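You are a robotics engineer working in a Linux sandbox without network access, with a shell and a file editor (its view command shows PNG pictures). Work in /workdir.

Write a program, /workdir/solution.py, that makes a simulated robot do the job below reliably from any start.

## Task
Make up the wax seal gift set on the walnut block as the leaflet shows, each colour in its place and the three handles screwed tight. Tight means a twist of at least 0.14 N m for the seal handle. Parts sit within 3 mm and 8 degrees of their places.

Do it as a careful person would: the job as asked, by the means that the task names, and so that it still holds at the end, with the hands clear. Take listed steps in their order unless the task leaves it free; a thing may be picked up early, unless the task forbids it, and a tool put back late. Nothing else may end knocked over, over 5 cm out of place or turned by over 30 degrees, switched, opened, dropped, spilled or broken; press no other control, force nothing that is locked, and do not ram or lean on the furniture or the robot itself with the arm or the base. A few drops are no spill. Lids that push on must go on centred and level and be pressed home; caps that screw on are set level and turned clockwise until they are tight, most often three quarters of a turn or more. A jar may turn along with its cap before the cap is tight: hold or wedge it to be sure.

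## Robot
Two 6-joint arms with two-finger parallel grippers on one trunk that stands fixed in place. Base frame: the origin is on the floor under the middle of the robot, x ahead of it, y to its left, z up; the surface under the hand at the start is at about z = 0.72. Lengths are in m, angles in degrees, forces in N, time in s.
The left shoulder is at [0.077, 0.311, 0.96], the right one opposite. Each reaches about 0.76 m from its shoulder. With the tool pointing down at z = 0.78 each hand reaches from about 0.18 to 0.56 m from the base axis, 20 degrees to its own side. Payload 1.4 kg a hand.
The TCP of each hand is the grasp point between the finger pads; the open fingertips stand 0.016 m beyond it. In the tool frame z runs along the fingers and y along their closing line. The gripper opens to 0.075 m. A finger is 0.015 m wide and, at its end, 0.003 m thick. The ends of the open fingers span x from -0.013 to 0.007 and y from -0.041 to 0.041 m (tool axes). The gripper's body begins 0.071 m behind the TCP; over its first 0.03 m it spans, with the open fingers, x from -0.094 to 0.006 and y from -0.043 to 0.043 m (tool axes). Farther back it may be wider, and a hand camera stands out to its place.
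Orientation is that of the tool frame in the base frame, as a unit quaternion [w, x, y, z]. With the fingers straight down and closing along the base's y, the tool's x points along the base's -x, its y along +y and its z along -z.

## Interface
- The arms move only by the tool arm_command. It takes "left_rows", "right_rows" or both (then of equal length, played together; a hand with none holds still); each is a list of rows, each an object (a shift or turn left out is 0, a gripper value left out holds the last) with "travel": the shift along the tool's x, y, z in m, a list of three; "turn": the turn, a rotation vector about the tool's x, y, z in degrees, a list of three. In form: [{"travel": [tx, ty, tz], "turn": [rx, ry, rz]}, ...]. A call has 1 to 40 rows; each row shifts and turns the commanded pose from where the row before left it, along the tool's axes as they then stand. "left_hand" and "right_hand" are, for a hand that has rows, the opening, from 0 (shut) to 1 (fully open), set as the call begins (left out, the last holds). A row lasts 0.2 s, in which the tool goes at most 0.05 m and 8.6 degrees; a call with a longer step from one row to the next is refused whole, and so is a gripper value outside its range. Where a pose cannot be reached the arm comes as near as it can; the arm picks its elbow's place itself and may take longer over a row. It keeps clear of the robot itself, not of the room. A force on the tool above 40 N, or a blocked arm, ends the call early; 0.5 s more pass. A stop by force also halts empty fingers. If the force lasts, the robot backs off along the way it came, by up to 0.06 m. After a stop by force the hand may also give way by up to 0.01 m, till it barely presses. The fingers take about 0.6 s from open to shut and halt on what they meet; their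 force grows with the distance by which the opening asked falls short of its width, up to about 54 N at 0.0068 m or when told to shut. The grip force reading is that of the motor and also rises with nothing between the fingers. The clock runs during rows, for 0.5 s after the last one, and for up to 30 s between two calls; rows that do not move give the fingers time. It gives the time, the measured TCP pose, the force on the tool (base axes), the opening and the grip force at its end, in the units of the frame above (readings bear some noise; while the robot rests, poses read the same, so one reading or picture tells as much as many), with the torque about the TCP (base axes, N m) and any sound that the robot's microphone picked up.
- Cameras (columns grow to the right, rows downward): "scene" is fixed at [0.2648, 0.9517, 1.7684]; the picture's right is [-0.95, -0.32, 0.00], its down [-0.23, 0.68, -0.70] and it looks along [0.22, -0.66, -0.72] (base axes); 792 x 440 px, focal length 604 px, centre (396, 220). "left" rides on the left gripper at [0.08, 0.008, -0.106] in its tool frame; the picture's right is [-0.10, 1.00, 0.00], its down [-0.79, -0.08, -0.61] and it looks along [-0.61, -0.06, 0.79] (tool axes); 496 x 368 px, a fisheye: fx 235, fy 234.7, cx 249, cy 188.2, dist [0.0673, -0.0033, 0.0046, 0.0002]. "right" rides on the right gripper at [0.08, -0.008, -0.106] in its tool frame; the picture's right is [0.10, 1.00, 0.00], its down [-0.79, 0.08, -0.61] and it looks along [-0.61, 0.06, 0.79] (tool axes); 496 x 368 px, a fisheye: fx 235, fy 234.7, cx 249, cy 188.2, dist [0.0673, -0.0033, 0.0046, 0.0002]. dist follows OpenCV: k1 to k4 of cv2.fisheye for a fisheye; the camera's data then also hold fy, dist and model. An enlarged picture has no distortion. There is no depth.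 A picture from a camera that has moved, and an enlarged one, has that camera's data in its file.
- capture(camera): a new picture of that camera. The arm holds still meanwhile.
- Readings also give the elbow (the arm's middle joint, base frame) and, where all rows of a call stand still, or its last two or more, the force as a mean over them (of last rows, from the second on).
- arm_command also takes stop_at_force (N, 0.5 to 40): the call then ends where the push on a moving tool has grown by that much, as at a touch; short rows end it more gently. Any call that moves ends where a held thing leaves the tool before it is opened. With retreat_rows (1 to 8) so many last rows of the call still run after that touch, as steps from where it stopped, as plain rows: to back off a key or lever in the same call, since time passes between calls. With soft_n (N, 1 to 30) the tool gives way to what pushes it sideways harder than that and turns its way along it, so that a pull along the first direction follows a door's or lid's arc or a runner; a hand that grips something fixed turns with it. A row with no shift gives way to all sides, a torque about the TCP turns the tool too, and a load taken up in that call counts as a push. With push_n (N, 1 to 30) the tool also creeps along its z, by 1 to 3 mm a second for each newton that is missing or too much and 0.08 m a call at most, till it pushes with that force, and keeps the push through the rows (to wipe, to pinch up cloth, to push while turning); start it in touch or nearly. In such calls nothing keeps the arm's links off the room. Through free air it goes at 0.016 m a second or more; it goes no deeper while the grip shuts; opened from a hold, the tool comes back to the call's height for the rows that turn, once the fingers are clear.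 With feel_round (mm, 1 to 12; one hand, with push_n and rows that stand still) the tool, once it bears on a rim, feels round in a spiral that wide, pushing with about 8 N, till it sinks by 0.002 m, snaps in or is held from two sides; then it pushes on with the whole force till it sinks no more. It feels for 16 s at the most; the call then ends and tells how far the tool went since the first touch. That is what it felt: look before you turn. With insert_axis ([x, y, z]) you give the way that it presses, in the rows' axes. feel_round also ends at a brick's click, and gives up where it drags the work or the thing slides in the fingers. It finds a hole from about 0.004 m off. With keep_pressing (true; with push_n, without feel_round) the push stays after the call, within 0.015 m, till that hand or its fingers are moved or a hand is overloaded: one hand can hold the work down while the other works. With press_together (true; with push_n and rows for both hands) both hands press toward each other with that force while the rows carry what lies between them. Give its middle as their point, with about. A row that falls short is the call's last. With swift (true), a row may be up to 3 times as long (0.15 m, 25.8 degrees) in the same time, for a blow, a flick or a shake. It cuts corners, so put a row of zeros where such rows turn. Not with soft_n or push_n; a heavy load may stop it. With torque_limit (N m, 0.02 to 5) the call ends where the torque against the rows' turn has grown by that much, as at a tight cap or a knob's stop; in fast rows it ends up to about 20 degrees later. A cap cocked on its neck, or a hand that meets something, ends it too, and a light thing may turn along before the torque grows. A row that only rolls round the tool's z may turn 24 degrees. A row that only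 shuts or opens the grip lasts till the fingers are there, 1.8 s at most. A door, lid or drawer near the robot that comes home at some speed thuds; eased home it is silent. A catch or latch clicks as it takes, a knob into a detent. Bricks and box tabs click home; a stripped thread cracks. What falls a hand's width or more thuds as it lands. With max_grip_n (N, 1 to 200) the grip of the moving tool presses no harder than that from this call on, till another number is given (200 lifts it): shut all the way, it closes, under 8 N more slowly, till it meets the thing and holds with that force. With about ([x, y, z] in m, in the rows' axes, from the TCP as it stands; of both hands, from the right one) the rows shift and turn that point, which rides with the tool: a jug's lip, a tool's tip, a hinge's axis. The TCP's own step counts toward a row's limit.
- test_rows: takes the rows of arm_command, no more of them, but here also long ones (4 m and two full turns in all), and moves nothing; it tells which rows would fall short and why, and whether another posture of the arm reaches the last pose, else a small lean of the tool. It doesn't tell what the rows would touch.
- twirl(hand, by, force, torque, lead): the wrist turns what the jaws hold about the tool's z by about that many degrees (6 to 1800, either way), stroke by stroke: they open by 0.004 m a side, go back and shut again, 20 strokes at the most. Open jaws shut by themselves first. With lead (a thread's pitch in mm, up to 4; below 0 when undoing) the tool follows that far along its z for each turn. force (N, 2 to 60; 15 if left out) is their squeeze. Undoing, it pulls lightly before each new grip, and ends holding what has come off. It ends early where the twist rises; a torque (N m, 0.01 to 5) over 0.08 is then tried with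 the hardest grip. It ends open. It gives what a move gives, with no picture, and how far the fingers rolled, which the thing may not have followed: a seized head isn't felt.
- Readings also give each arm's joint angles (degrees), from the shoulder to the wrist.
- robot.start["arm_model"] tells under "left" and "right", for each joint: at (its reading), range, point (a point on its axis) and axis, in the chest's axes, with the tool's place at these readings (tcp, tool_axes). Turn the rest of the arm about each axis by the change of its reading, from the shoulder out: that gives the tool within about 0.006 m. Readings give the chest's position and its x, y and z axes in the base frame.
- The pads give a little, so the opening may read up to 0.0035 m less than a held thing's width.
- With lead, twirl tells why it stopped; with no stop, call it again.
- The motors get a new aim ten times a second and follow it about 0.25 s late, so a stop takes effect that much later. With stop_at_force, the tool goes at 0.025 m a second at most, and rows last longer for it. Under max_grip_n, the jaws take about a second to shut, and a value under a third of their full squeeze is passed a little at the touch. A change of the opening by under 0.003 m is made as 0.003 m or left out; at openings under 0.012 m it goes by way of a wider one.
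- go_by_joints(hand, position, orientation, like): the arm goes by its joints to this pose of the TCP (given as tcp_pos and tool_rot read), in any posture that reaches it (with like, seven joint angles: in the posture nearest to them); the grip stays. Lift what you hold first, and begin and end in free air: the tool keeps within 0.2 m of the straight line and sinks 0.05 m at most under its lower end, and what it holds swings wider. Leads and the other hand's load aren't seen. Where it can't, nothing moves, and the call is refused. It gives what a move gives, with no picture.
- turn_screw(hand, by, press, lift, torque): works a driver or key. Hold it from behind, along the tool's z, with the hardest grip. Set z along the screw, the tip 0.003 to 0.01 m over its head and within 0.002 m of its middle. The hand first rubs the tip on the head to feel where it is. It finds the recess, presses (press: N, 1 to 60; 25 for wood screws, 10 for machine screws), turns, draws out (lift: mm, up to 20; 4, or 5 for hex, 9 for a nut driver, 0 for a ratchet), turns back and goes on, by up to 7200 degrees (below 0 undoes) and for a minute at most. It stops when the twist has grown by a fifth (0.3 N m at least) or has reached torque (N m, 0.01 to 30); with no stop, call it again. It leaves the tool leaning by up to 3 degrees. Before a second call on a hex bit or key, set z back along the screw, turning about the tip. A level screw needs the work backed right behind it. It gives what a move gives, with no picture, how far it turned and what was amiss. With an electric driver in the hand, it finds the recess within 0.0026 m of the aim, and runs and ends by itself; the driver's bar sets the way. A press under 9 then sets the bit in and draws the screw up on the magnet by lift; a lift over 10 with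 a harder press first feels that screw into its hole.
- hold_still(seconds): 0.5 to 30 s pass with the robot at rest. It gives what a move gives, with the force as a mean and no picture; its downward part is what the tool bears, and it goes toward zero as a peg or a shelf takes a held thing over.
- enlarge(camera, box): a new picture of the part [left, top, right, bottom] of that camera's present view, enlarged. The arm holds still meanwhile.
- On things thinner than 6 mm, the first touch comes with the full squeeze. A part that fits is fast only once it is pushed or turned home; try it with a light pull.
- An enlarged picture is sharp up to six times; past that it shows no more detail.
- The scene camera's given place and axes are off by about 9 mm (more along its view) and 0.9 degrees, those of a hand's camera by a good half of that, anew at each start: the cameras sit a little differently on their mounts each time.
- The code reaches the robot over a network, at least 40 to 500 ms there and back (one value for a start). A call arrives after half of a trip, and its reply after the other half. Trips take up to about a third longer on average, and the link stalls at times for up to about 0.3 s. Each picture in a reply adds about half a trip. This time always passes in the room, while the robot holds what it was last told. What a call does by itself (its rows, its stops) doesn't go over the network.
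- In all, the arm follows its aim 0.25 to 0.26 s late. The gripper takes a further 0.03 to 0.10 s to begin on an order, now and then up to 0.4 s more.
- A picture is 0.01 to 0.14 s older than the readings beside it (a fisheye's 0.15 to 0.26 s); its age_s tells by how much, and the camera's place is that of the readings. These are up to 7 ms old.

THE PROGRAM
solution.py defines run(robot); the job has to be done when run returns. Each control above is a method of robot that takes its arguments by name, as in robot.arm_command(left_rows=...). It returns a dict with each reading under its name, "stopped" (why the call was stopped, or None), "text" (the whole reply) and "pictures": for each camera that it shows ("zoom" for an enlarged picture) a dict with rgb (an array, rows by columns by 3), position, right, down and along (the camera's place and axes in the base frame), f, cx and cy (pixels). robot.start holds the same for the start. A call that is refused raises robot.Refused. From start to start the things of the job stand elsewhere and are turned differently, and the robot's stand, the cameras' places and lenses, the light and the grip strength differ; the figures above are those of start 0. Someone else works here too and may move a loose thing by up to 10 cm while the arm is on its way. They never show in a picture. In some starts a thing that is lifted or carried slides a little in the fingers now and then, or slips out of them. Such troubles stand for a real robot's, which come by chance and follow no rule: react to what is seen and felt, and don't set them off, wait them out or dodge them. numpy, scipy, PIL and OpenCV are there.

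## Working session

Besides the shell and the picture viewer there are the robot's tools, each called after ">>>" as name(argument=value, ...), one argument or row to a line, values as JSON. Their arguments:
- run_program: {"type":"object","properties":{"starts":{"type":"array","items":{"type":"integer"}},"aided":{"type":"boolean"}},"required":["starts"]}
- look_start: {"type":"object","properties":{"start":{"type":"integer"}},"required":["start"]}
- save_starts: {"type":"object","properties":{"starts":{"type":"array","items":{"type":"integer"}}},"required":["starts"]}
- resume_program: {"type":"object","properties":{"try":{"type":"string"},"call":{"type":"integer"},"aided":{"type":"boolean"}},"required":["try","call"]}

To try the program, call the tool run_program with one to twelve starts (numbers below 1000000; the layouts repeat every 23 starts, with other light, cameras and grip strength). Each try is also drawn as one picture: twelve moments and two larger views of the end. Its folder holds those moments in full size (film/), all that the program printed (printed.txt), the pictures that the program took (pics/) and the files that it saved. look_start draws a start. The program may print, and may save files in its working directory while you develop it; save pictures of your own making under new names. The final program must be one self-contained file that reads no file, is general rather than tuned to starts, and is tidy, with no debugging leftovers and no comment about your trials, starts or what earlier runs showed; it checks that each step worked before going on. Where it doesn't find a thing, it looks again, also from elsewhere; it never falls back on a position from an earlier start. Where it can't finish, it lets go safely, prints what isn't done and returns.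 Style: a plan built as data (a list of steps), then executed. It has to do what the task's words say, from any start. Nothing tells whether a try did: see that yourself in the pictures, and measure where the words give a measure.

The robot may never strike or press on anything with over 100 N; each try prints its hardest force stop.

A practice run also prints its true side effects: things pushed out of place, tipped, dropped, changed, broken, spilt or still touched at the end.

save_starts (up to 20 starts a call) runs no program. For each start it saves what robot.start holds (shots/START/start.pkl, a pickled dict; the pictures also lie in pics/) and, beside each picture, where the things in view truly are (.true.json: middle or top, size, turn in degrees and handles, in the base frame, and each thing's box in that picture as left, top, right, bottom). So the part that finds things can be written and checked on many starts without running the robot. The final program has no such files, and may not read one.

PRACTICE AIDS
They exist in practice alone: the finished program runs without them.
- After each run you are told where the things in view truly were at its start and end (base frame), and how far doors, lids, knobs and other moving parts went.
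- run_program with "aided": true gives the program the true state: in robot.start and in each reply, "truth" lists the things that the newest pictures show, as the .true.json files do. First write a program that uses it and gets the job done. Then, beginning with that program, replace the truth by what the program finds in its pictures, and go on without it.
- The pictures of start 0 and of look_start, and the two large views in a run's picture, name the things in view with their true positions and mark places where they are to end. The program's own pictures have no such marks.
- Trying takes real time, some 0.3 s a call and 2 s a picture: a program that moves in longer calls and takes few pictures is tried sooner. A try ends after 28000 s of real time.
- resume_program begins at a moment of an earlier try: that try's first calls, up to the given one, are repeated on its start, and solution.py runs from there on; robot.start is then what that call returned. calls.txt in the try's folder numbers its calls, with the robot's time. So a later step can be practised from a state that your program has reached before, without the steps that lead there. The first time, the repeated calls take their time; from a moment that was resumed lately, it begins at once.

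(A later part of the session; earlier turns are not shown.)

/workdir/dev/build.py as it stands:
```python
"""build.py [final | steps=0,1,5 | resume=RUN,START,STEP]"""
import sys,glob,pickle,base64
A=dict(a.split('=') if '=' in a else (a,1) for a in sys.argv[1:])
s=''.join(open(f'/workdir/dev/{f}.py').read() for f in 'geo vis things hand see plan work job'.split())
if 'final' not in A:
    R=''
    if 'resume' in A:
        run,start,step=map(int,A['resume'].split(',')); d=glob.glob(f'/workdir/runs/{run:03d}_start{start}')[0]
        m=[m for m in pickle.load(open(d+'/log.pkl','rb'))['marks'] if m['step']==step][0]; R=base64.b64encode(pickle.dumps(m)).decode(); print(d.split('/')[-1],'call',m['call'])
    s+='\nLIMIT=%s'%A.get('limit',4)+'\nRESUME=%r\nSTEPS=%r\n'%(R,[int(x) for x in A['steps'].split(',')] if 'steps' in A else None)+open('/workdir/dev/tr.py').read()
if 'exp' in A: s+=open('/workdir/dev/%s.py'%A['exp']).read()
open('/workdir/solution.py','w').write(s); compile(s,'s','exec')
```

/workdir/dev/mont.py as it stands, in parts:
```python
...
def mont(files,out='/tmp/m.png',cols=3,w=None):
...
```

>>> run_program(
  starts=[12,13,14,15,16,17,18,19,20,21],
  aided=false,
)

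```text
start 12: the program ran to its end; ended at 1655 s after 929 calls; force stops 0; side effects: none; picture: runs/032_start12/film.png
truly, at the start (base frame, m): square seal die middle [0.368, -0.011, 0.732], turned 105.0 degrees; hexagonal seal die middle [0.48, -0.206, 0.741], turned 106.0 degrees; triangular seal die middle [0.39, -0.306, 0.732], turned -17.0 degrees; sealing wax stick middle [0.432, 0.284, 0.736], turned -173.0 degrees; sealing wax stick middle [0.555, 0.347, 0.736], turned 179.0 degrees; sealing wax stick middle [0.429, 0.438, 0.736], turned -149.0 degrees; sealing wax stick middle [0.587, 0.429, 0.736], turned 94.0 degrees; tea light middle [0.402, 0.169, 0.737], turned -120.0 degrees; seal handle middle [0.526, -0.257, 0.743], turned -150.0 degrees; seal handle middle [0.514, -0.394, 0.732], turned -64.0 degrees; seal handle middle [0.473, -0.094, 0.741], turned -114.0 degrees; walnut gift block middle [0.515, 0.075, 0.738], turned -90.0 degrees; seal set kit board middle [0.515, 0.075, 0.732], turned -90.0 degrees
truly, at the end (base frame, m): square seal die middle [0.552, 0.035, 0.753], turned -93.0 degrees; hexagonal seal die middle [0.552, -0.025, 0.753], turned 85.0 degrees; triangular seal die middle [0.481, 0.031, 0.753], turned 148.0 degrees; sealing wax stick middle [0.517, 0.18, 0.748], turned -90.0 degrees; sealing wax stick middle [0.517, 0.149, 0.748], turned 90.0 degrees; sealing wax stick middle [0.517, 0.12, 0.748], turned -90.0 degrees; sealing wax stick middle [0.516, 0.09, 0.748], turned 90.0 degrees; tea light middle [0.479, -0.023, 0.749], turned 120.0 degrees; seal handle middle [0.552, 0.035, 0.795], turned -115.0 degrees; seal handle middle [0.552, -0.025, 0.795], turned -121.0 degrees; seal handle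 middle [0.484, 0.035, 0.795], turned -173.0 degrees; round stamp middle [0.46, -0.62, 0.736], turned -90.0 degrees; folded blue t-shirt middle [0.29, -0.697, 0.751], turned -89.0 degrees; folded blue t-shirt middle [0.294, -0.704, 0.73], turned -91.0 degrees

start 13: the program ran to its end; ended at 1983 s after 1107 calls; force stops 0; side effects: none; picture: runs/032_start13/film.png
truly, at the start (base frame, m): square seal die middle [0.396, -0.363, 0.737], turned -138.0 degrees; hexagonal seal die middle [0.501, -0.297, 0.741], turned -133.0 degrees; triangular seal die middle [0.499, -0.241, 0.741], turned -157.0 degrees; sealing wax stick middle [0.385, 0.301, 0.735], turned -77.0 degrees; sealing wax stick middle [0.398, 0.261, 0.736], turned -94.0 degrees; sealing wax stick middle [0.557, 0.219, 0.736], turned 28.0 degrees; sealing wax stick middle [0.449, 0.414, 0.726], turned -103.0 degrees; tea light middle [0.612, 0.336, 0.737], turned 18.0 degrees; seal handle middle [0.698, -0.218, 0.732], turned -68.0 degrees; seal handle middle [0.479, -0.367, 0.732], turned -104.0 degrees; seal handle middle [0.439, -0.139, 0.741], turned 137.0 degrees; folded blue t-shirt middle [0.29, -0.747, 0.751], turned -89.0 degrees; round stamp middle [0.46, -0.67, 0.736], turned -90.0 degrees; folded blue t-shirt middle [0.294, -0.754, 0.73], turned -91.0 degrees
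truly, at the end (base frame, m): square seal die middle [0.552, -0.014, 0.753], turned -3.0 degrees; hexagonal seal die middle [0.552, -0.074, 0.753], turned -155.0 degrees; triangular seal die middle [0.489, -0.014, 0.753], turned -92.0 degrees; sealing wax stick middle [0.516, 0.131, 0.748], turned -90.0 degrees; sealing wax stick middle [0.517, 0.101, 0.748], turned 90.0 degrees; sealing wax stick middle [0.517, 0.071, 0.748], turned 90.0 degrees; sealing wax stick middle [0.517, 0.042, 0.748], turned -90.0 degrees; tea light middle [0.481, -0.072, 0.749], turned -42.0 degrees; seal handle middle [0.552, -0.014, 0.795], turned -61.0 degrees; seal handle middle [0.552, -0.074, 0.795], turned -86.0 degrees; seal handle middle [0.484, -0.014, 0.795], turned -174.0 degrees; round stamp middle [0.46, -0.67, 0.736], turned -90.0 degrees; folded blue t-shirt middle [0.29, -0.747, 0.751], turned -89.0 degrees; folded blue t-shirt middle [0.294, -0.754, 0.73], turned -91.0 degrees
Setback on the way to the green stick in slot 2: the green stick has slipped
Setback on the way to the green stick in slot 2: the green stick has slipped
Setback on the way to the handles within easy reach: the teal handle has slipped
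Setback on the way to the yellow handle tight on the triangular die: the right arm was stopped: stopped in row 3 (right hand): the held thing left the tool; the commanded pose is now the measured one
Setback on the way to the yellow handle tight on the triangular die: the yellow handle has slipped

start 14: the program ran to its end; ended at 2067 s after 1107 calls; force stops 0; side effects: none; picture: runs/032_start14/film.png
truly, at the start (base frame, m): square seal die middle [0.437, -0.214, 0.739], turned 137.0 degrees; hexagonal seal die middle [0.665, -0.154, 0.741], turned 123.0 degrees; triangular seal die middle [0.561, -0.265, 0.732], turned -177.0 degrees; sealing wax stick middle [0.426, 0.439, 0.734], turned -84.0 degrees; sealing wax stick middle [0.629, 0.486, 0.736], turned -50.0 degrees; sealing wax stick middle [0.51, 0.509, 0.727], turned 93.0 degrees; sealing wax stick middle [0.459, 0.302, 0.736], turned -173.0 degrees; tea light middle [0.591, 0.29, 0.737], turned 105.0 degrees; seal handle middle [0.46, -0.043, 0.741], turned -87.0 degrees; seal handle middle [0.438, 0.033, 0.736], turned 113.0 degrees; seal handle middle [0.662, -0.08, 0.741], turned -36.0 degrees; walnut gift block middle [0.565, 0.125, 0.738], turned -90.0 degrees; seal set kit board middle [0.565, 0.125, 0.732], turned -90.0 degrees
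truly, at the end (base frame, m): square seal die middle [0.603, 0.084, 0.753], turned 177.0 degrees; hexagonal seal die middle [0.603, 0.024, 0.753], turned 145.0 degrees; triangular seal die middle [0.54, 0.084, 0.753], turned -92.0 degrees; sealing wax stick middle [0.567, 0.229, 0.748], turned -90.0 degrees; sealing wax stick middle [0.567, 0.199, 0.748], turned -90.0 degrees; sealing wax stick middle [0.567, 0.169, 0.748], turned 90.0 degrees; sealing wax stick middle [0.568, 0.138, 0.748], turned -90.0 degrees; tea light middle [0.532, 0.025, 0.749], turned 84.0 degrees; seal handle middle [0.603, 0.084, 0.795], turned 60.0 degrees; seal handle middle [0.603, 0.024, 0.795], turned -111.0 degrees; seal handle middle [0.535, 0.084, 0.795], turned -58.0 degrees; folded blue t-shirt middle [0.34, -0.647, 0.751], turned -89.0 degrees; folded blue t-shirt middle [0.344, -0.654, 0.73], turned -91.0 degrees; round stamp middle [0.51, -0.57, 0.736], turned -90.0 degrees
Setback on the way to the yellow handle tight on the triangular die: the yellow handle has slipped
Setback on the way to the yellow handle tight on the triangular die: the yellow handle does not show on its die

start 15: the program ran to its end; ended at 2380 s after 1116 calls; force stops 0; side effects: none; picture: runs/032_start15/film.png
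truly, at the start (base frame, m): square seal die middle [0.651, -0.201, 0.732], turned -79.0 degrees; hexagonal seal die middle [0.439, -0.05, 0.741], turned 39.0 degrees; triangular seal die middle [0.389, -0.139, 0.74], turned -37.0 degrees; sealing wax stick middle [0.587, 0.35, 0.736], turned 99.0 degrees; sealing wax stick middle [0.419, 0.311, 0.736], turned -110.0 degrees; sealing wax stick middle [0.454, 0.409, 0.736], turned 162.0 degrees; sealing wax stick middle [0.561, 0.293, 0.736], turned 71.0 degrees; tea light middle [0.55, 0.472, 0.737], turned -107.0 degrees; seal handle middle [0.649, -0.013, 0.738], turned 22.0 degrees; seal handle middle [0.59, -0.126, 0.743], turned 55.0 degrees; seal handle middle [0.273, -0.262, 0.732], turned -169.0 degrees; walnut gift block middle [0.515, 0.125, 0.738], turned -90.0 degrees; seal set kit board middle [0.515, 0.125, 0.732], turned -90.0 degrees
truly, at the end (base frame, m): square seal die middle [0.553, 0.085, 0.753], turned -93.0 degrees; hexagonal seal die middle [0.553, 0.025, 0.753], turned -35.0 degrees; triangular seal die middle [0.49, 0.085, 0.753], turned -92.0 degrees; sealing wax stick middle [0.518, 0.23, 0.748], turned 90.0 degrees; sealing wax stick middle [0.517, 0.2, 0.748], turned -90.0 degrees; sealing wax stick middle [0.518, 0.17, 0.748], turned 90.0 degrees; sealing wax stick middle [0.518, 0.14, 0.748], turned 90.0 degrees; tea light middle [0.481, 0.026, 0.749], turned -172.0 degrees; seal handle middle [0.553, 0.085, 0.795], turned -97.0 degrees; seal handle middle [0.553, 0.025, 0.795], turned -96.0 degrees; seal handle middle [0.485, 0.085, 0.795], turned 67.0 degrees; round stamp middle [0.46, -0.57, 0.736], turned -90.0 degrees; folded blue t-shirt middle [0.29, -0.647, 0.751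], turned -89.0 degrees; folded blue t-shirt middle [0.294, -0.654, 0.73], turned -91.0 degrees; walnut gift block middle [0.517, 0.125, 0.738], turned -90.0 degrees
Setback on the way to the square die in the square pocket: the fingers have missed the square die
Setback on the way to the square die in the square pocket: the fingers have missed the square die
Setback on the way to the square die in the square pocket: the fingers have missed the square die
Setback on the way to the square die in the square pocket: the fingers have missed the square die
Setback on the way to the square die in the square pocket: the fingers have missed the square die
Setback on the way to the square die in the square pocket: the fingers have missed the square die
Setback on the way to the square die in the square pocket: the fingers have missed the square die
Setback on the way to the square die in the square pocket: the square die is not seen the same way twice

start 16: the program ran to its end; ended at 2159 s after 1167 calls; force stops 0; side effects: none; picture: runs/032_start16/film.png
truly, at the start (base frame, m): square seal die middle [0.669, 0.001, 0.741], turned 178.0 degrees; hexagonal seal die middle [0.483, -0.119, 0.741], turned 158.0 degrees; triangular seal die middle [0.454, 0.09, 0.741], turned 171.0 degrees; sealing wax stick middle [0.562, 0.358, 0.736], turned 88.0 degrees; sealing wax stick middle [0.679, 0.336, 0.736], turned 12.0 degrees; sealing wax stick middle [0.634, 0.428, 0.736], turned -94.0 degrees; sealing wax stick middle [0.423, 0.22, 0.726], turned 13.0 degrees; tea light middle [0.542, 0.255, 0.737], turned 90.0 degrees; seal handle middle [0.418, -0.24, 0.732], turned -174.0 degrees; seal handle middle [0.508, -0.248, 0.741], turned 170.0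 degrees; seal handle middle [0.473, -0.297, 0.739], turned -17.0 degrees; folded blue t-shirt middle [0.34, -0.697, 0.751], turned -89.0 degrees; folded blue t-shirt middle [0.344, -0.704, 0.73], turned -91.0 degrees; round stamp middle [0.51, -0.62, 0.736], turned -90.0 degrees
truly, at the end (base frame, m): square seal die middle [0.602, 0.035, 0.753], turned 177.0 degrees; hexagonal seal die middle [0.602, -0.025, 0.753], turned -154.0 degrees; triangular seal die middle [0.539, 0.035, 0.753], turned -92.0 degrees; sealing wax stick middle [0.567, 0.18, 0.748], turned 90.0 degrees; sealing wax stick middle [0.567, 0.15, 0.748], turned 90.0 degrees; sealing wax stick middle [0.566, 0.12, 0.748], turned -91.0 degrees; sealing wax stick middle [0.567, 0.09, 0.748], turned 89.0 degrees; tea light middle [0.53, -0.022, 0.749], turned 55.0 degrees; seal handle middle [0.602, 0.035, 0.795], turned 150.0 degrees; seal handle middle [0.602, -0.025, 0.795], turned -128.0 degrees; seal handle middle [0.534, 0.035, 0.795], turned -167.0 degrees; folded blue t-shirt middle [0.34, -0.697, 0.751], turned -89.0 degrees; folded blue t-shirt middle [0.344, -0.704, 0.73], turned -91.0 degrees; round stamp middle [0.51, -0.62, 0.736], turned -90.0 degrees
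Setback on the way to the pink handle tight on the hexagonal die: the pink handle does not go in

start 17: the program ran to its end; ended at 1605 s after 882 calls; force stops 0; side effects: none; picture: runs/032_start17/film.png
truly, at the start (base frame, m): square seal die middle [0.403, -0.121, 0.741], turned 28.0 degrees; hexagonal seal die middle [0.381, -0.298, 0.732], turned -17.0 degrees; triangular seal die middle [0.458, -0.315, 0.732], turned 100.0 degrees; sealing wax stick middle [0.43, 0.366, 0.736], turned -130.0 degrees; sealing wax stick middle [0.383, 0.151, 0.734], turned 149.0 degrees; sealing wax stick middle [0.508, 0.462, 0.733], turned 132.0 degrees; sealing wax stick middle [0.377, 0.463, 0.727], turned -85.0 degrees; tea light middle [0.611, 0.392, 0.737], turned 40.0 degrees; seal handle middle [0.292, -0.17, 0.732], turned 151.0 degrees; seal handle middle [0.484, -0.187, 0.741], turned -158.0 degrees; seal handle middle [0.655, -0.222, 0.732], turned 87.0 degrees; folded blue t-shirt middle [0.29, -0.697, 0.751], turned -89.0 degrees; folded blue t-shirt middle [0.294, -0.704, 0.73], turned -91.0 degrees; round stamp middle [0.46, -0.62, 0.736], turned -90.0 degrees
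truly, at the end (base frame, m): square seal die middle [0.552, 0.035, 0.753], turned -3.0 degrees; hexagonal seal die middle [0.552, -0.025, 0.753], turned -35.0 degrees; triangular seal die middle [0.482, 0.031, 0.753], turned 148.0 degrees; sealing wax stick middle [0.517, 0.18, 0.748], turned -90.0 degrees; sealing wax stick middle [0.517, 0.15, 0.748], turned -90.0 degrees; sealing wax stick middle [0.517, 0.12, 0.748], turned 90.0 degrees; sealing wax stick middle [0.517, 0.091, 0.748], turned -90.0 degrees; tea light middle [0.481, -0.023, 0.749], turned -43.0 degrees; seal handle middle [0.552, 0.035, 0.795], turned 30.0 degrees; seal handle middle [0.552, -0.025, 0.795], turned -144.0 degrees; seal handle middle [0.484, 0.035, 0.795], turned -112.0 degrees; round stamp middle [0.46, -0.62, 0.736], turned -90.0 degrees; folded blue t-shirt middle [0.29, -0.697, 0.751], turned -89.0 degrees; folded blue t-shirt middle [0.294, -0.704, 0.73], turned -91.0 degrees

start 18: the program ran to its end; ended at 1582 s after 925 calls; force stops 0; side effects: none; picture: runs/032_start18/film.png
truly, at the start (base frame, m): square seal die middle [0.381, 0.0, 0.736], turned -7.0 degrees; hexagonal seal die middle [0.65, -0.05, 0.732], turned -88.0 degrees; triangular seal die middle [0.649, -0.263, 0.732], turned 56.0 degrees; sealing wax stick middle [0.377, 0.298, 0.727], turned -9.0 degrees; sealing wax stick middle [0.465, 0.265, 0.736], turned -94.0 degrees; sealing wax stick middle [0.452, 0.453, 0.735], turned 146.0 degrees; sealing wax stick middle [0.504, 0.348, 0.736], turned 150.0 degrees; tea light middle [0.61, 0.314, 0.737], turned -49.0 degrees; seal handle middle [0.516, -0.241, 0.745], turned 177.0 degrees; seal handle middle [0.429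, -0.134, 0.741], turned -162.0 degrees; seal handle middle [0.524, -0.199, 0.743], turned 168.0 degrees; folded blue t-shirt middle [0.29, -0.697, 0.751], turned -89.0 degrees; folded blue t-shirt middle [0.294, -0.704, 0.73], turned -91.0 degrees; round stamp middle [0.46, -0.62, 0.736], turned -90.0 degrees
truly, at the end (base frame, m): square seal die middle [0.553, 0.035, 0.753], turned -93.0 degrees; hexagonal seal die middle [0.553, -0.025, 0.753], turned -95.0 degrees; triangular seal die middle [0.649, -0.266, 0.732], turned 56.0 degrees; sealing wax stick middle [0.518, 0.18, 0.748], turned -90.0 degrees; sealing wax stick middle [0.516, 0.149, 0.748], turned -90.0 degrees; sealing wax stick middle [0.518, 0.12, 0.748], turned 90.0 degrees; sealing wax stick middle [0.517, 0.09, 0.748], turned 90.0 degrees; tea light middle [0.481, -0.023, 0.749], turned -129.0 degrees; seal handle middle [0.553, 0.035, 0.795], turned -133.0 degrees; seal handle middle [0.553, -0.025, 0.795], turned -141.0 degrees; seal handle middle [0.525, -0.197, 0.743], turned 96.0 degrees; round stamp middle [0.46, -0.62, 0.736], turned -90.0 degrees; folded blue t-shirt middle [0.29, -0.697, 0.751], turned -89.0 degrees; folded blue t-shirt middle [0.294, -0.704, 0.73], turned -91.0 degrees
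 to the triangular die in the triangular pocket: the fingers have missed the triangular die
Setback on the way to the triangular die in the triangular pocket: the fingers have missed the triangular die
Setback on the way to the triangular die in the triangular pocket: the fingers have missed the triangular die
Setback on the way to the triangular die in the triangular pocket: the fingers have missed the triangular die
Setback on the way to the triangular die in the triangular pocket: the fingers have missed the triangular die
Setback on the way to the triangular die in the triangular pocket: the fingers have missed the triangular die
Setback on the way to the triangular die in the triangular pocket: the fingers have missed the triangular die
Setback on the way to the triangular die in the triangular pocket: the fingers have missed the triangular die
Setback on the way to the triangular die in the triangular pocket: the fingers have missed the triangular die
Setback on the way to the triangular die in the triangular pocket: the fingers have missed the triangular die
Setback on the way to the yellow handle tight on the triangular die: the triangular die is not in its pocket
Setback on the way to the yellow handle tight on the triangular die: the triangular die is not in its pocket
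Setback on the way to the yellow handle tight on the triangular die: the triangular die is not in its pocket
Setback on the way to the yellow handle tight on the triangular die: the triangular die is not in its pocket
Setback on the way to the yellow handle tight on the triangular die: the triangular die is not in its pocket
Setback on the way to the yellow handle tight on the triangular die: the triangular die is not in its pocket
Setback on the way to the yellow handle tight on the triangular die: the triangular die is not in its pocket
Setback on the way to the yellow handle tight on the triangular die: the triangular die is not in its pocket
Setback on the way to the yellow handle tight on the triangular die: the triangular die is not in its pocket
Setback on the way to the yellow handle tight on the triangular die: the triangular die is not in its pocket
Setback on the way to the yellow handle tight on the triangular die: the triangular die is not in its pocket
Setback on the way to the yellow handle tight on the triangular die: the triangular die is not in its pocket
Not done: the triangular die in the triangular pocket
Not done: the yellow handle tight on the triangular die

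start 19: the program ran to its end; ended at 2214 s after 1056 calls; force stops 0; side effects: none; picture: runs/032_start19/film.png
truly, at the start (base frame, m): square seal die middle [0.429, -0.091, 0.732], turned -104.0 degrees; hexagonal seal die middle [0.683, -0.186, 0.741], turned -75.0 degrees; triangular seal die middle [0.477, -0.23, 0.741], turned -89.0 degrees; sealing wax stick middle [0.605, 0.468, 0.733], turned 164.0 degrees; sealing wax stick middle [0.551, 0.271, 0.736], turned 77.0 degrees; sealing wax stick middle [0.548, 0.457, 0.735], turned 174.0 degrees; sealing wax stick middle [0.572, 0.333, 0.736], turned 88.0 degrees; tea light middle [0.637, 0.275, 0.737], turned 20.0 degrees; seal handle middle [0.577, -0.123, 0.745], turned -141.0 degrees; seal handle middle [0.392, 0.048, 0.732], turned 22.0 degrees; seal handle middle [0.488, -0.303, 0.736], turned -51.0 degrees; walnut gift block middle [0.565, 0.075, 0.738], turned -90.0 degrees; seal set kit board middle [0.565, 0.075, 0.732], turned -90.0 degrees
truly, at the end (base frame, m): square seal die middle [0.603, 0.035, 0.753], turned -92.0 degrees; hexagonal seal die middle [0.603, -0.025, 0.753], turned -35.0 degrees; triangular seal die middle [0.54, 0.035, 0.753], turned -92.0 degrees; sealing wax stick middle [0.568, 0.18, 0.748], turned 90.0 degrees; sealing wax stick middle [0.568, 0.15, 0.748], turned 90.0 degrees; sealing wax stick middle [0.568, 0.12, 0.748], turned 90.0 degrees; sealing wax stick middle [0.568, 0.09, 0.748], turned 90.0 degrees; tea light middle [0.532, -0.023, 0.749], turned -18.0 degrees; seal handle middle [0.603, 0.035, 0.795], turned -112.0 degrees; seal handle middle [0.603, -0.025, 0.795], turned 118.0 degrees; seal handle middle [0.535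, 0.035, 0.795], turned 126.0 degrees; folded blue t-shirt middle [0.34, -0.697, 0.751], turned -89.0 degrees; folded blue t-shirt middle [0.344, -0.704, 0.73], turned -91.0 degrees; round stamp middle [0.51, -0.62, 0.736], turned -90.0 degrees
Setback on the way to the teal handle tight on the square die: the teal handle has slipped
Setback on the way to the pink handle tight on the hexagonal die: the pink handle has slipped

start 20: the program ran to its end; ended at 1771 s after 883 calls; force stops 0; side effects: none; picture: runs/032_start20/film.png
truly, at the start (base frame, m): square seal die middle [0.379, -0.369, 0.732], turned 26.0 degrees; hexagonal seal die middle [0.386, -0.127, 0.738], turned 125.0 degrees; triangular seal die middle [0.525, -0.136, 0.741], turned 180.0 degrees; sealing wax stick middle [0.599, 0.271, 0.736], turned -126.0 degrees; sealing wax stick middle [0.401, 0.157, 0.736], turned -9.0 degrees; sealing wax stick middle [0.399, 0.327, 0.736], turned 70.0 degrees; sealing wax stick middle [0.485, 0.269, 0.736], turned 87.0 degrees; tea light middle [0.398, 0.414, 0.728], turned -69.0 degrees; seal handle middle [0.645, -0.144, 0.738], turned -24.0 degrees; seal handle middle [0.365, -0.282, 0.732], turned 172.0 degrees; seal handle middle [0.602, -0.224, 0.741], turned 24.0 degrees; walnut gift block middle [0.515, 0.025, 0.738], turned -90.0 degrees; seal set kit board middle [0.515, 0.025, 0.732], turned -90.0 degrees
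truly, at the end (base frame, m): square seal die middle [0.553, -0.014, 0.753], turned -3.0 degrees; hexagonal seal die middle [0.553, -0.074, 0.753], turned -95.0 degrees; triangular seal die middle [0.49, -0.014, 0.753], turned -92.0 degrees; sealing wax stick middle [0.517, 0.131, 0.748], turned -90.0 degrees; sealing wax stick middle [0.517, 0.101, 0.748], turned 90.0 degrees; sealing wax stick middle [0.517, 0.071, 0.748], turned 90.0 degrees; sealing wax stick middle [0.517, 0.041, 0.748], turned 90.0 degrees; tea light middle [0.482, -0.072, 0.749], turned -85.0 degrees; seal handle middle [0.553, -0.014, 0.795], turned -159.0 degrees; seal handle middle [0.553, -0.074, 0.795], turned 107.0 degrees; seal handle middle [0.485, -0.014, 0.795], turned 100.0 degrees; round stamp middle [0.46, -0.67, 0.736], turned -90.0 degrees; folded blue t-shirt middle [0.29, -0.747, 0.751], turned -89.0 degrees; folded blue t-shirt middle [0.294, -0.754, 0.73], turned -91.0 degrees
Setback on the way to the red stick in slot 1: the fingers have missed the red stick

start 21: the program ran to its end; ended at 2013 s after 992 calls; force stops 0; side effects: none; picture: runs/032_start21/film.png
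truly, at the start (base frame, m): square seal die middle [0.379, -0.146, 0.736], turned -85.0 degrees; hexagonal seal die middle [0.645, -0.264, 0.738], turned -84.0 degrees; triangular seal die middle [0.509, -0.373, 0.741], turned 92.0 degrees; sealing wax stick middle [0.377, 0.215, 0.734], turned 123.0 degrees; sealing wax stick middle [0.418, 0.313, 0.727], turned 89.0 degrees; sealing wax stick middle [0.549, 0.169, 0.736], turned 7.0 degrees; sealing wax stick middle [0.384, -0.054, 0.734], turned -25.0 degrees; tea light middle [0.38, 0.026, 0.733], turned -3.0 degrees; seal handle middle [0.336, -0.343, 0.732], turned -10.0 degrees; seal handle middle [0.531, -0.251, 0.744], turned -119.0 degrees; seal handle middle [0.632, -0.118, 0.743], turned -54.0 degrees; walnut gift block middle [0.515, -0.075, 0.738], turned -90.0 degrees; seal set kit board middle [0.515, -0.075, 0.732], turned -90.0 degrees
truly, at the end (base frame, m): square seal die middle [0.552, -0.114, 0.753], turned -3.0 degrees; hexagonal seal die middle [0.552, -0.174, 0.753], turned -92.0 degrees; triangular seal die middle [0.481, -0.118, 0.753], turned 148.0 degrees; sealing wax stick middle [0.516, 0.031, 0.748], turned 90.0 degrees; sealing wax stick middle [0.517, 0.002, 0.748], turned 90.0 degrees; sealing wax stick middle [0.516, -0.03, 0.748], turned 90.0 degrees; sealing wax stick middle [0.516, -0.059, 0.748], turned 90.0 degrees; tea light middle [0.481, -0.172, 0.749], turned -76.0 degrees; seal handle middle [0.552, -0.114, 0.795], turned -180.0 degrees; seal handle middle [0.552, -0.174, 0.795], turned -153.0 degrees; seal handle middle [0.484, -0.114, 0.795], turned -81.0 degrees; round stamp middle [0.46, -0.77, 0.736], turned -90.0 degrees; folded blue t-shirt middle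 [0.29, -0.847, 0.751], turned -89.0 degrees
truly, parts that move: embossing roller carrier plate slides from 0 (shut) to 250 (open) mm: 0 at the start, 0 to 0 on the way, 0 at the end
Setback on the way to the green stick in slot 2: the fingers have missed the green stick
Setback on the way to the yellow handle tight on the triangular die: the yellow handle does not show on its die
```

```bash
cd /workdir && cp solution.py dev/old/final032.py; ls runs/032_start18 runs/032_start18/film; ls runs/032_start18/pics | wc -l; head -c 1500 runs/032_start18/calls.txt; cat runs/032_start18/printed.txt | head -5
```

```text
runs/032_start18:
calls.txt
film
film.png
pics
printed.txt
solution.py

runs/032_start18/film:
00_0s.png
01_50s.png
02_90s.png
03_157s.png
04_250s.png
05_353s.png
06_548s.png
07_715s.png
08_889s.png
09_1097s.png
10_1293s.png
11_1582s.png
324
1 1.2 s arm_command
2 2.0 s arm_command
3 2.9 s arm_command
4 4.1 s arm_command
5 4.9 s arm_command
6 5.0 s enlarge
7 9.6 s arm_command
8 10.5 s arm_command
9 10.6 s enlarge
10 15.5 s arm_command
11 16.3 s arm_command
12 17.2 s arm_command
13 17.3 s enlarge
14 24.1 s arm_command
15 24.9 s arm_command
16 25.8 s arm_command
17 25.9 s enlarge
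18 30.9 s arm_command
19 31.7 s arm_command
20 32.5 s arm_command
21 32.6 s enlarge
22 39.2 s arm_command
23 40.1 s arm_command
24 40.2 s enlarge
25 44.7 s arm_command
26 45.5 s arm_command
27 45.6 s enlarge
28 50.2 s arm_command
29 51.0 s arm_command
30 51.1 s enlarge
31 57.8 s arm_command
32 58.6 s arm_command
33 58.7 s enlarge
34 63.4 s arm_command
35 64.3 s arm_command
36 64.4 s enlarge
37 72.1 s arm_command
38 72.9 s arm_command
39 76.7 s arm_command
40 77.5 s arm_command
41 78.3 s arm_command
42 78.5 s enlarge
43 84.3 s arm_command
44 85.2 s arm_command
45 85.3 s enlarge
46 90.1 s arm_command
47 90.9 s arm_command
48 91.0 s enlarge
49 95.0 s arm_command
50 95.8 s arm_command
51 95.9 s enlarge
52 101.1 s arm_command
53 101.9 s arm_command
54 102.0 s enlarge
55 111.5 s arm_command
56 112.3 s arm_command
57 113.2 s arm_command
58 115.2 s arm_command
59 116.1 s arm_command
60 116.2 s enlarge
61 121.1 s arm_command
62 121.9 s arm_command
63 122.1 s enlarge
64 127.6 s arm_command
65 128.4 s arm_command
66 128.5 s enlarge
67 138.4 s arm_command
68 139.2 s arm_command
69 142.3 s arm_command
70 143.1 s arm_command
71 143.3 s enlarge
72 148.8 sSetback on the way to the triangular die in the triangular pocket: the fingers have missed the triangular die
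Setback on the way to the triangular die in the triangular pocket: the fingers have missed the triangular die
Setback on the way to the triangular die in the triangular pocket: the fingers have missed the triangular die
Setback on the way to the triangular die in the triangular pocket: the fingers have missed the triangular die
Setback on the way to the triangular die in the triangular pocket: the fingers have missed the triangular die
```

View /workdir/runs/032_start18/film.png

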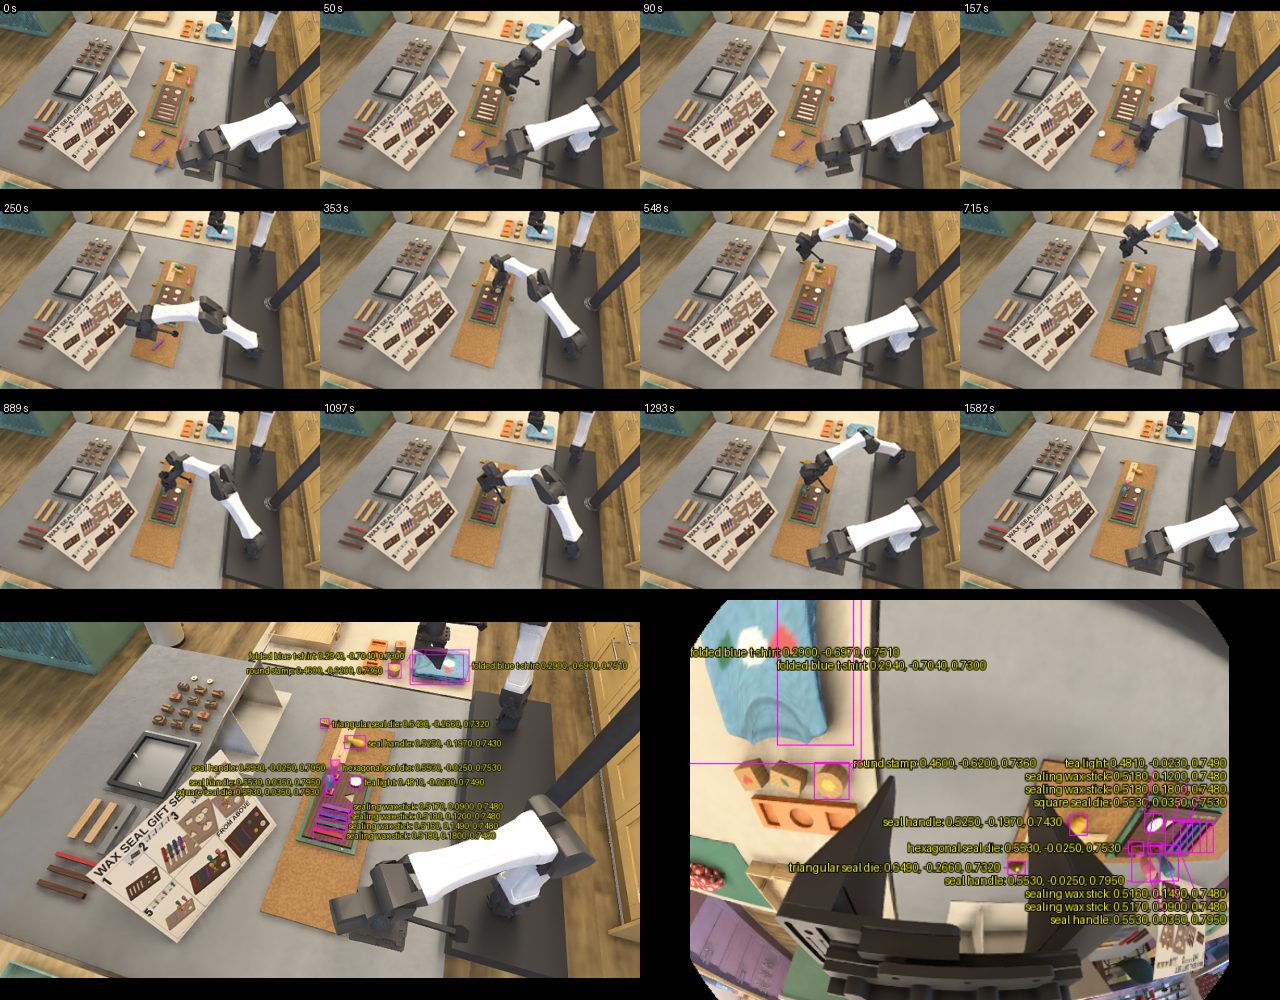

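```bash
cd /workdir/runs && ls 032_start18/pics | grep png | tr '\n' ' ' | cut -c1-1500; echo; ls 032_start15/pics | grep png | tr '\n' ' ' | cut -c1-1400; cat /workdir/dev/mont.py; grep -n "def mont" -A14 /workdir/dev/*.py | head -40
```

```text
000_left.png 000_right.png 000_scene.png 006_zoom.png 011_zoom.png 016_zoom.png 021_zoom.png 026_zoom.png 030_zoom.png 034_zoom.png 038_zoom.png 042_zoom.png 046_zoom.png 054_zoom.png 058_zoom.png 062_zoom.png 066_zoom.png 070_zoom.png 077_zoom.png 081_zoom.png 085_zoom.png 091_zoom.png 095_zoom.png 104_zoom.png 109_zoom.png 112_zoom.png 115_zoom.png 120_zoom.png 123_zoom.png 126_zoom.png 137_zoom.png 141_zoom.png 144_zoom.png 147_zoom.png 151_zoom.png 156_zoom.png 159_zoom.png 168_zoom.png 172_zoom.png 176_zoom.png 179_zoom.png 183_zoom.png 187_zoom.png 191_zoom.png 202_zoom.png 205_zoom.png 208_zoom.png 212_zoom.png 216_zoom.png 219_zoom.png 223_zoom.png 227_zoom.png 237_zoom.png 242_zoom.png 245_zoom.png 248_zoom.png 251_zoom.png 255_zoom.png 258_zoom.png 263_zoom.png 266_zoom.png 269_zoom.png 272_zoom.png 276_zoom.png 279_zoom.png 283_zoom.png 288_zoom.png 291_zoom.png 295_zoom.png 302_zoom.png 310_zoom.png 313_zoom.png 317_zoom.png 320_zoom.png 324_zoom.png 327_zoom.png 331_zoom.png 341_zoom.png 344_zoom.png 347_zoom.png 350_zoom.png 353_zoom.png 356_zoom.png 361_zoom.png 365_zoom.png 368_zoom.png 380_zoom.png 384_zoom.png 396_zoom.png 399_zoom.png 412_zoom.png 416_zoom.png 428_zoom.png 432_zoom.png 443_zoom.png 446_zoom.png 460_zoom.png 463_zoom.png 476_zoom.png 480_zoom.png 493_zoom.png 496_zoom.png 509_zoom.png 512_zoom.png 525_zoom.png 528_zoom.png 540_zoom.png 543_zoom.png 556_zoom.png 560_zoom.png 563_zoom.png 571_zoom.png 574_zoom.png 585_zoom.png 588_zoom.png 597

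000_left.png 000_right.png 000_scene.png 006_zoom.png 010_zoom.png 014_zoom.png 019_zoom.png 023_zoom.png 027_zoom.png 032_zoom.png 036_zoom.png 040_zoom.png 047_zoom.png 051_zoom.png 055_zoom.png 059_zoom.png 063_zoom.png 069_zoom.png 073_zoom.png 077_zoom.png 083_zoom.png 088_zoom.png 098_zoom.png 1006_zoom.png 1009_zoom.png 1018_zoom.png 1023_zoom.png 1027_zoom.png 102_zoom.png 1030_zoom.png 1038_zoom.png 1041_zoom.png 1044_zoom.png 1047_zoom.png 1052_zoom.png 105_zoom.png 1060_zoom.png 1068_zoom.png 1076_zoom.png 108_zoom.png 1091_zoom.png 1106_zoom.png 1122_zoom.png 113_zoom.png 1140_zoom.png 1155_zoom.png 1168_zoom.png 116_zoom.png 1175_zoom.png 1181_zoom.png 1184_zoom.png 120_zoom.png 130_zoom.png 133_zoom.png 137_zoom.png 140_zoom.png 144_zoom.png 148_zoom.png 152_zoom.png 161_zoom.png 166_zoom.png 169_zoom.png 172_zoom.png 177_zoom.png 181_zoom.png 184_zoom.png 193_zoom.png 197_zoom.png 201_zoom.png 204_zoom.png 208_zoom.png 213_zoom.png 216_zoom.png 219_zoom.png 228_zoom.png 231_zoom.png 235_zoom.png 238_zoom.png 242_zoom.png 248_zoom.png 251_zoom.png 264_zoom.png 267_zoom.png 279_zoom.png 282_zoom.png 294_zoom.png 300_zoom.png 303_zoom.png 307_zoom.png 311_zoom.png 314_zoom.png 318_zoom.png 330_zoom.png 333_zoom.png 338_zoom.png 342_zoom.png 346_zoom.png 359_zoom.png 362_zoom.png 365_zoom.png 369_zoom.png 372_zoom.png 376_zoom.png 389_zoom.png 392_zoom.png 397_zoom.p
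import sys
from PIL import Image, ImageDraw
def mont(files,out='/tmp/m.png',cols=3,w=None):
    ims=[Image.open(f).convert('RGB') if isinstance(f,str) else Image.fromarray(f) for f in files]
    if w: ims=[i.resize((w,int(i.height*w/i.width)),Image.LANCZOS) for i in ims]
    W=max(i.width for i in ims); H=max(i.height for i in ims)
    cols=min(cols,len(ims)); rows=(len(ims)+cols-1)//cols
    m=Image.new('RGB',(W*cols,H*rows))
    for k,i in enumerate(ims):
        m.paste(i,((k%cols)*W,(k//cols)*H))
        ImageDraw.Draw(m).text(((k%cols)*W+3,(k//cols)*H+3),files[k].split('/')[-1] if isinstance(files[k],str) else str(k),fill=(255,255,0))
    m.save(out)
if __name__=='__main__':
    import glob
    d=glob.glob(f'/workdir/runs/{int(sys.argv[1]):03d}_*')[0]
    fs=[]
    for a in sys.argv[2].split(','):
        fs+=sorted(glob.glob(f'{d}/pics/{int(a):03d}_*.png'))
    mont(fs,cols=int(sys.argv[3]) if len(sys.argv)>3 else 3,w=int(sys.argv[4]) if len(sys.argv)>4 else None,out=sys.argv[5] if len(sys.argv)>5 else '/tmp/m.png')
/workdir/dev/mont.py:3:def mont(files,out='/tmp/m.png',cols=3,w=None):
/workdir/dev/mont.py-4-    ims=[Image.open(f).convert('RGB') if isinstance(f,str) else Image.fromarray(f) for f in files]
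/workdir/dev/mont.py-5-    if w: ims=[i.resize((w,int(i.height*w/i.width)),Image.LANCZOS) for i in ims]
/workdir/dev/mont.py-6-    W=max(i.width for i in ims); H=max(i.height for i in ims)
/workdir/dev/mont.py-7-    cols=min(cols,len(ims)); rows=(len(ims)+cols-1)//cols
/workdir/dev/mont.py-8-    m=Image.new('RGB',(W*cols,H*rows))
/workdir/dev/mont.py-9-    for k,i in enumerate(ims):
/workdir/dev/mont.py-10-        m.paste(i,((k%cols)*W,(k//cols)*H))
/workdir/dev/mont.py-11-        ImageDraw.Draw(m).text(((k%cols)*W+3,(k//cols)*H+3),files[k].split('/')[-1] if isinstance(files[k],str) else str(k),fill=(255,255,0))
/workdir/dev/mont.py-12-    m.save(out)
/workdir/dev/mont.py-13-if __name__=='__main__':
/workdir/dev/mont.py-14-    import glob
/workdir/dev/mont.py-15-    d=glob.glob(f'/workdir/runs/{int(sys.argv[1]):03d}_*')[0]
/workdir/dev/mont.py-16-    fs=[]
/workdir/dev/mont.py-17-    for a in sys.argv[2].split(','):
```

```bash
cd /workdir/dev && python3 -c "
from mont import mont
mont(['../runs/032_start18/pics/%03d_zoom.png'%i for i in (365,368,380,384,396,399)]+['../runs/032_start15/pics/%03d_zoom.png'%i for i in (248,251,264,267,279,282)],cols=4,w=330)"; python3 build.py limit=7 steps=0,1,8,9,10
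```

```text
(no output)
```

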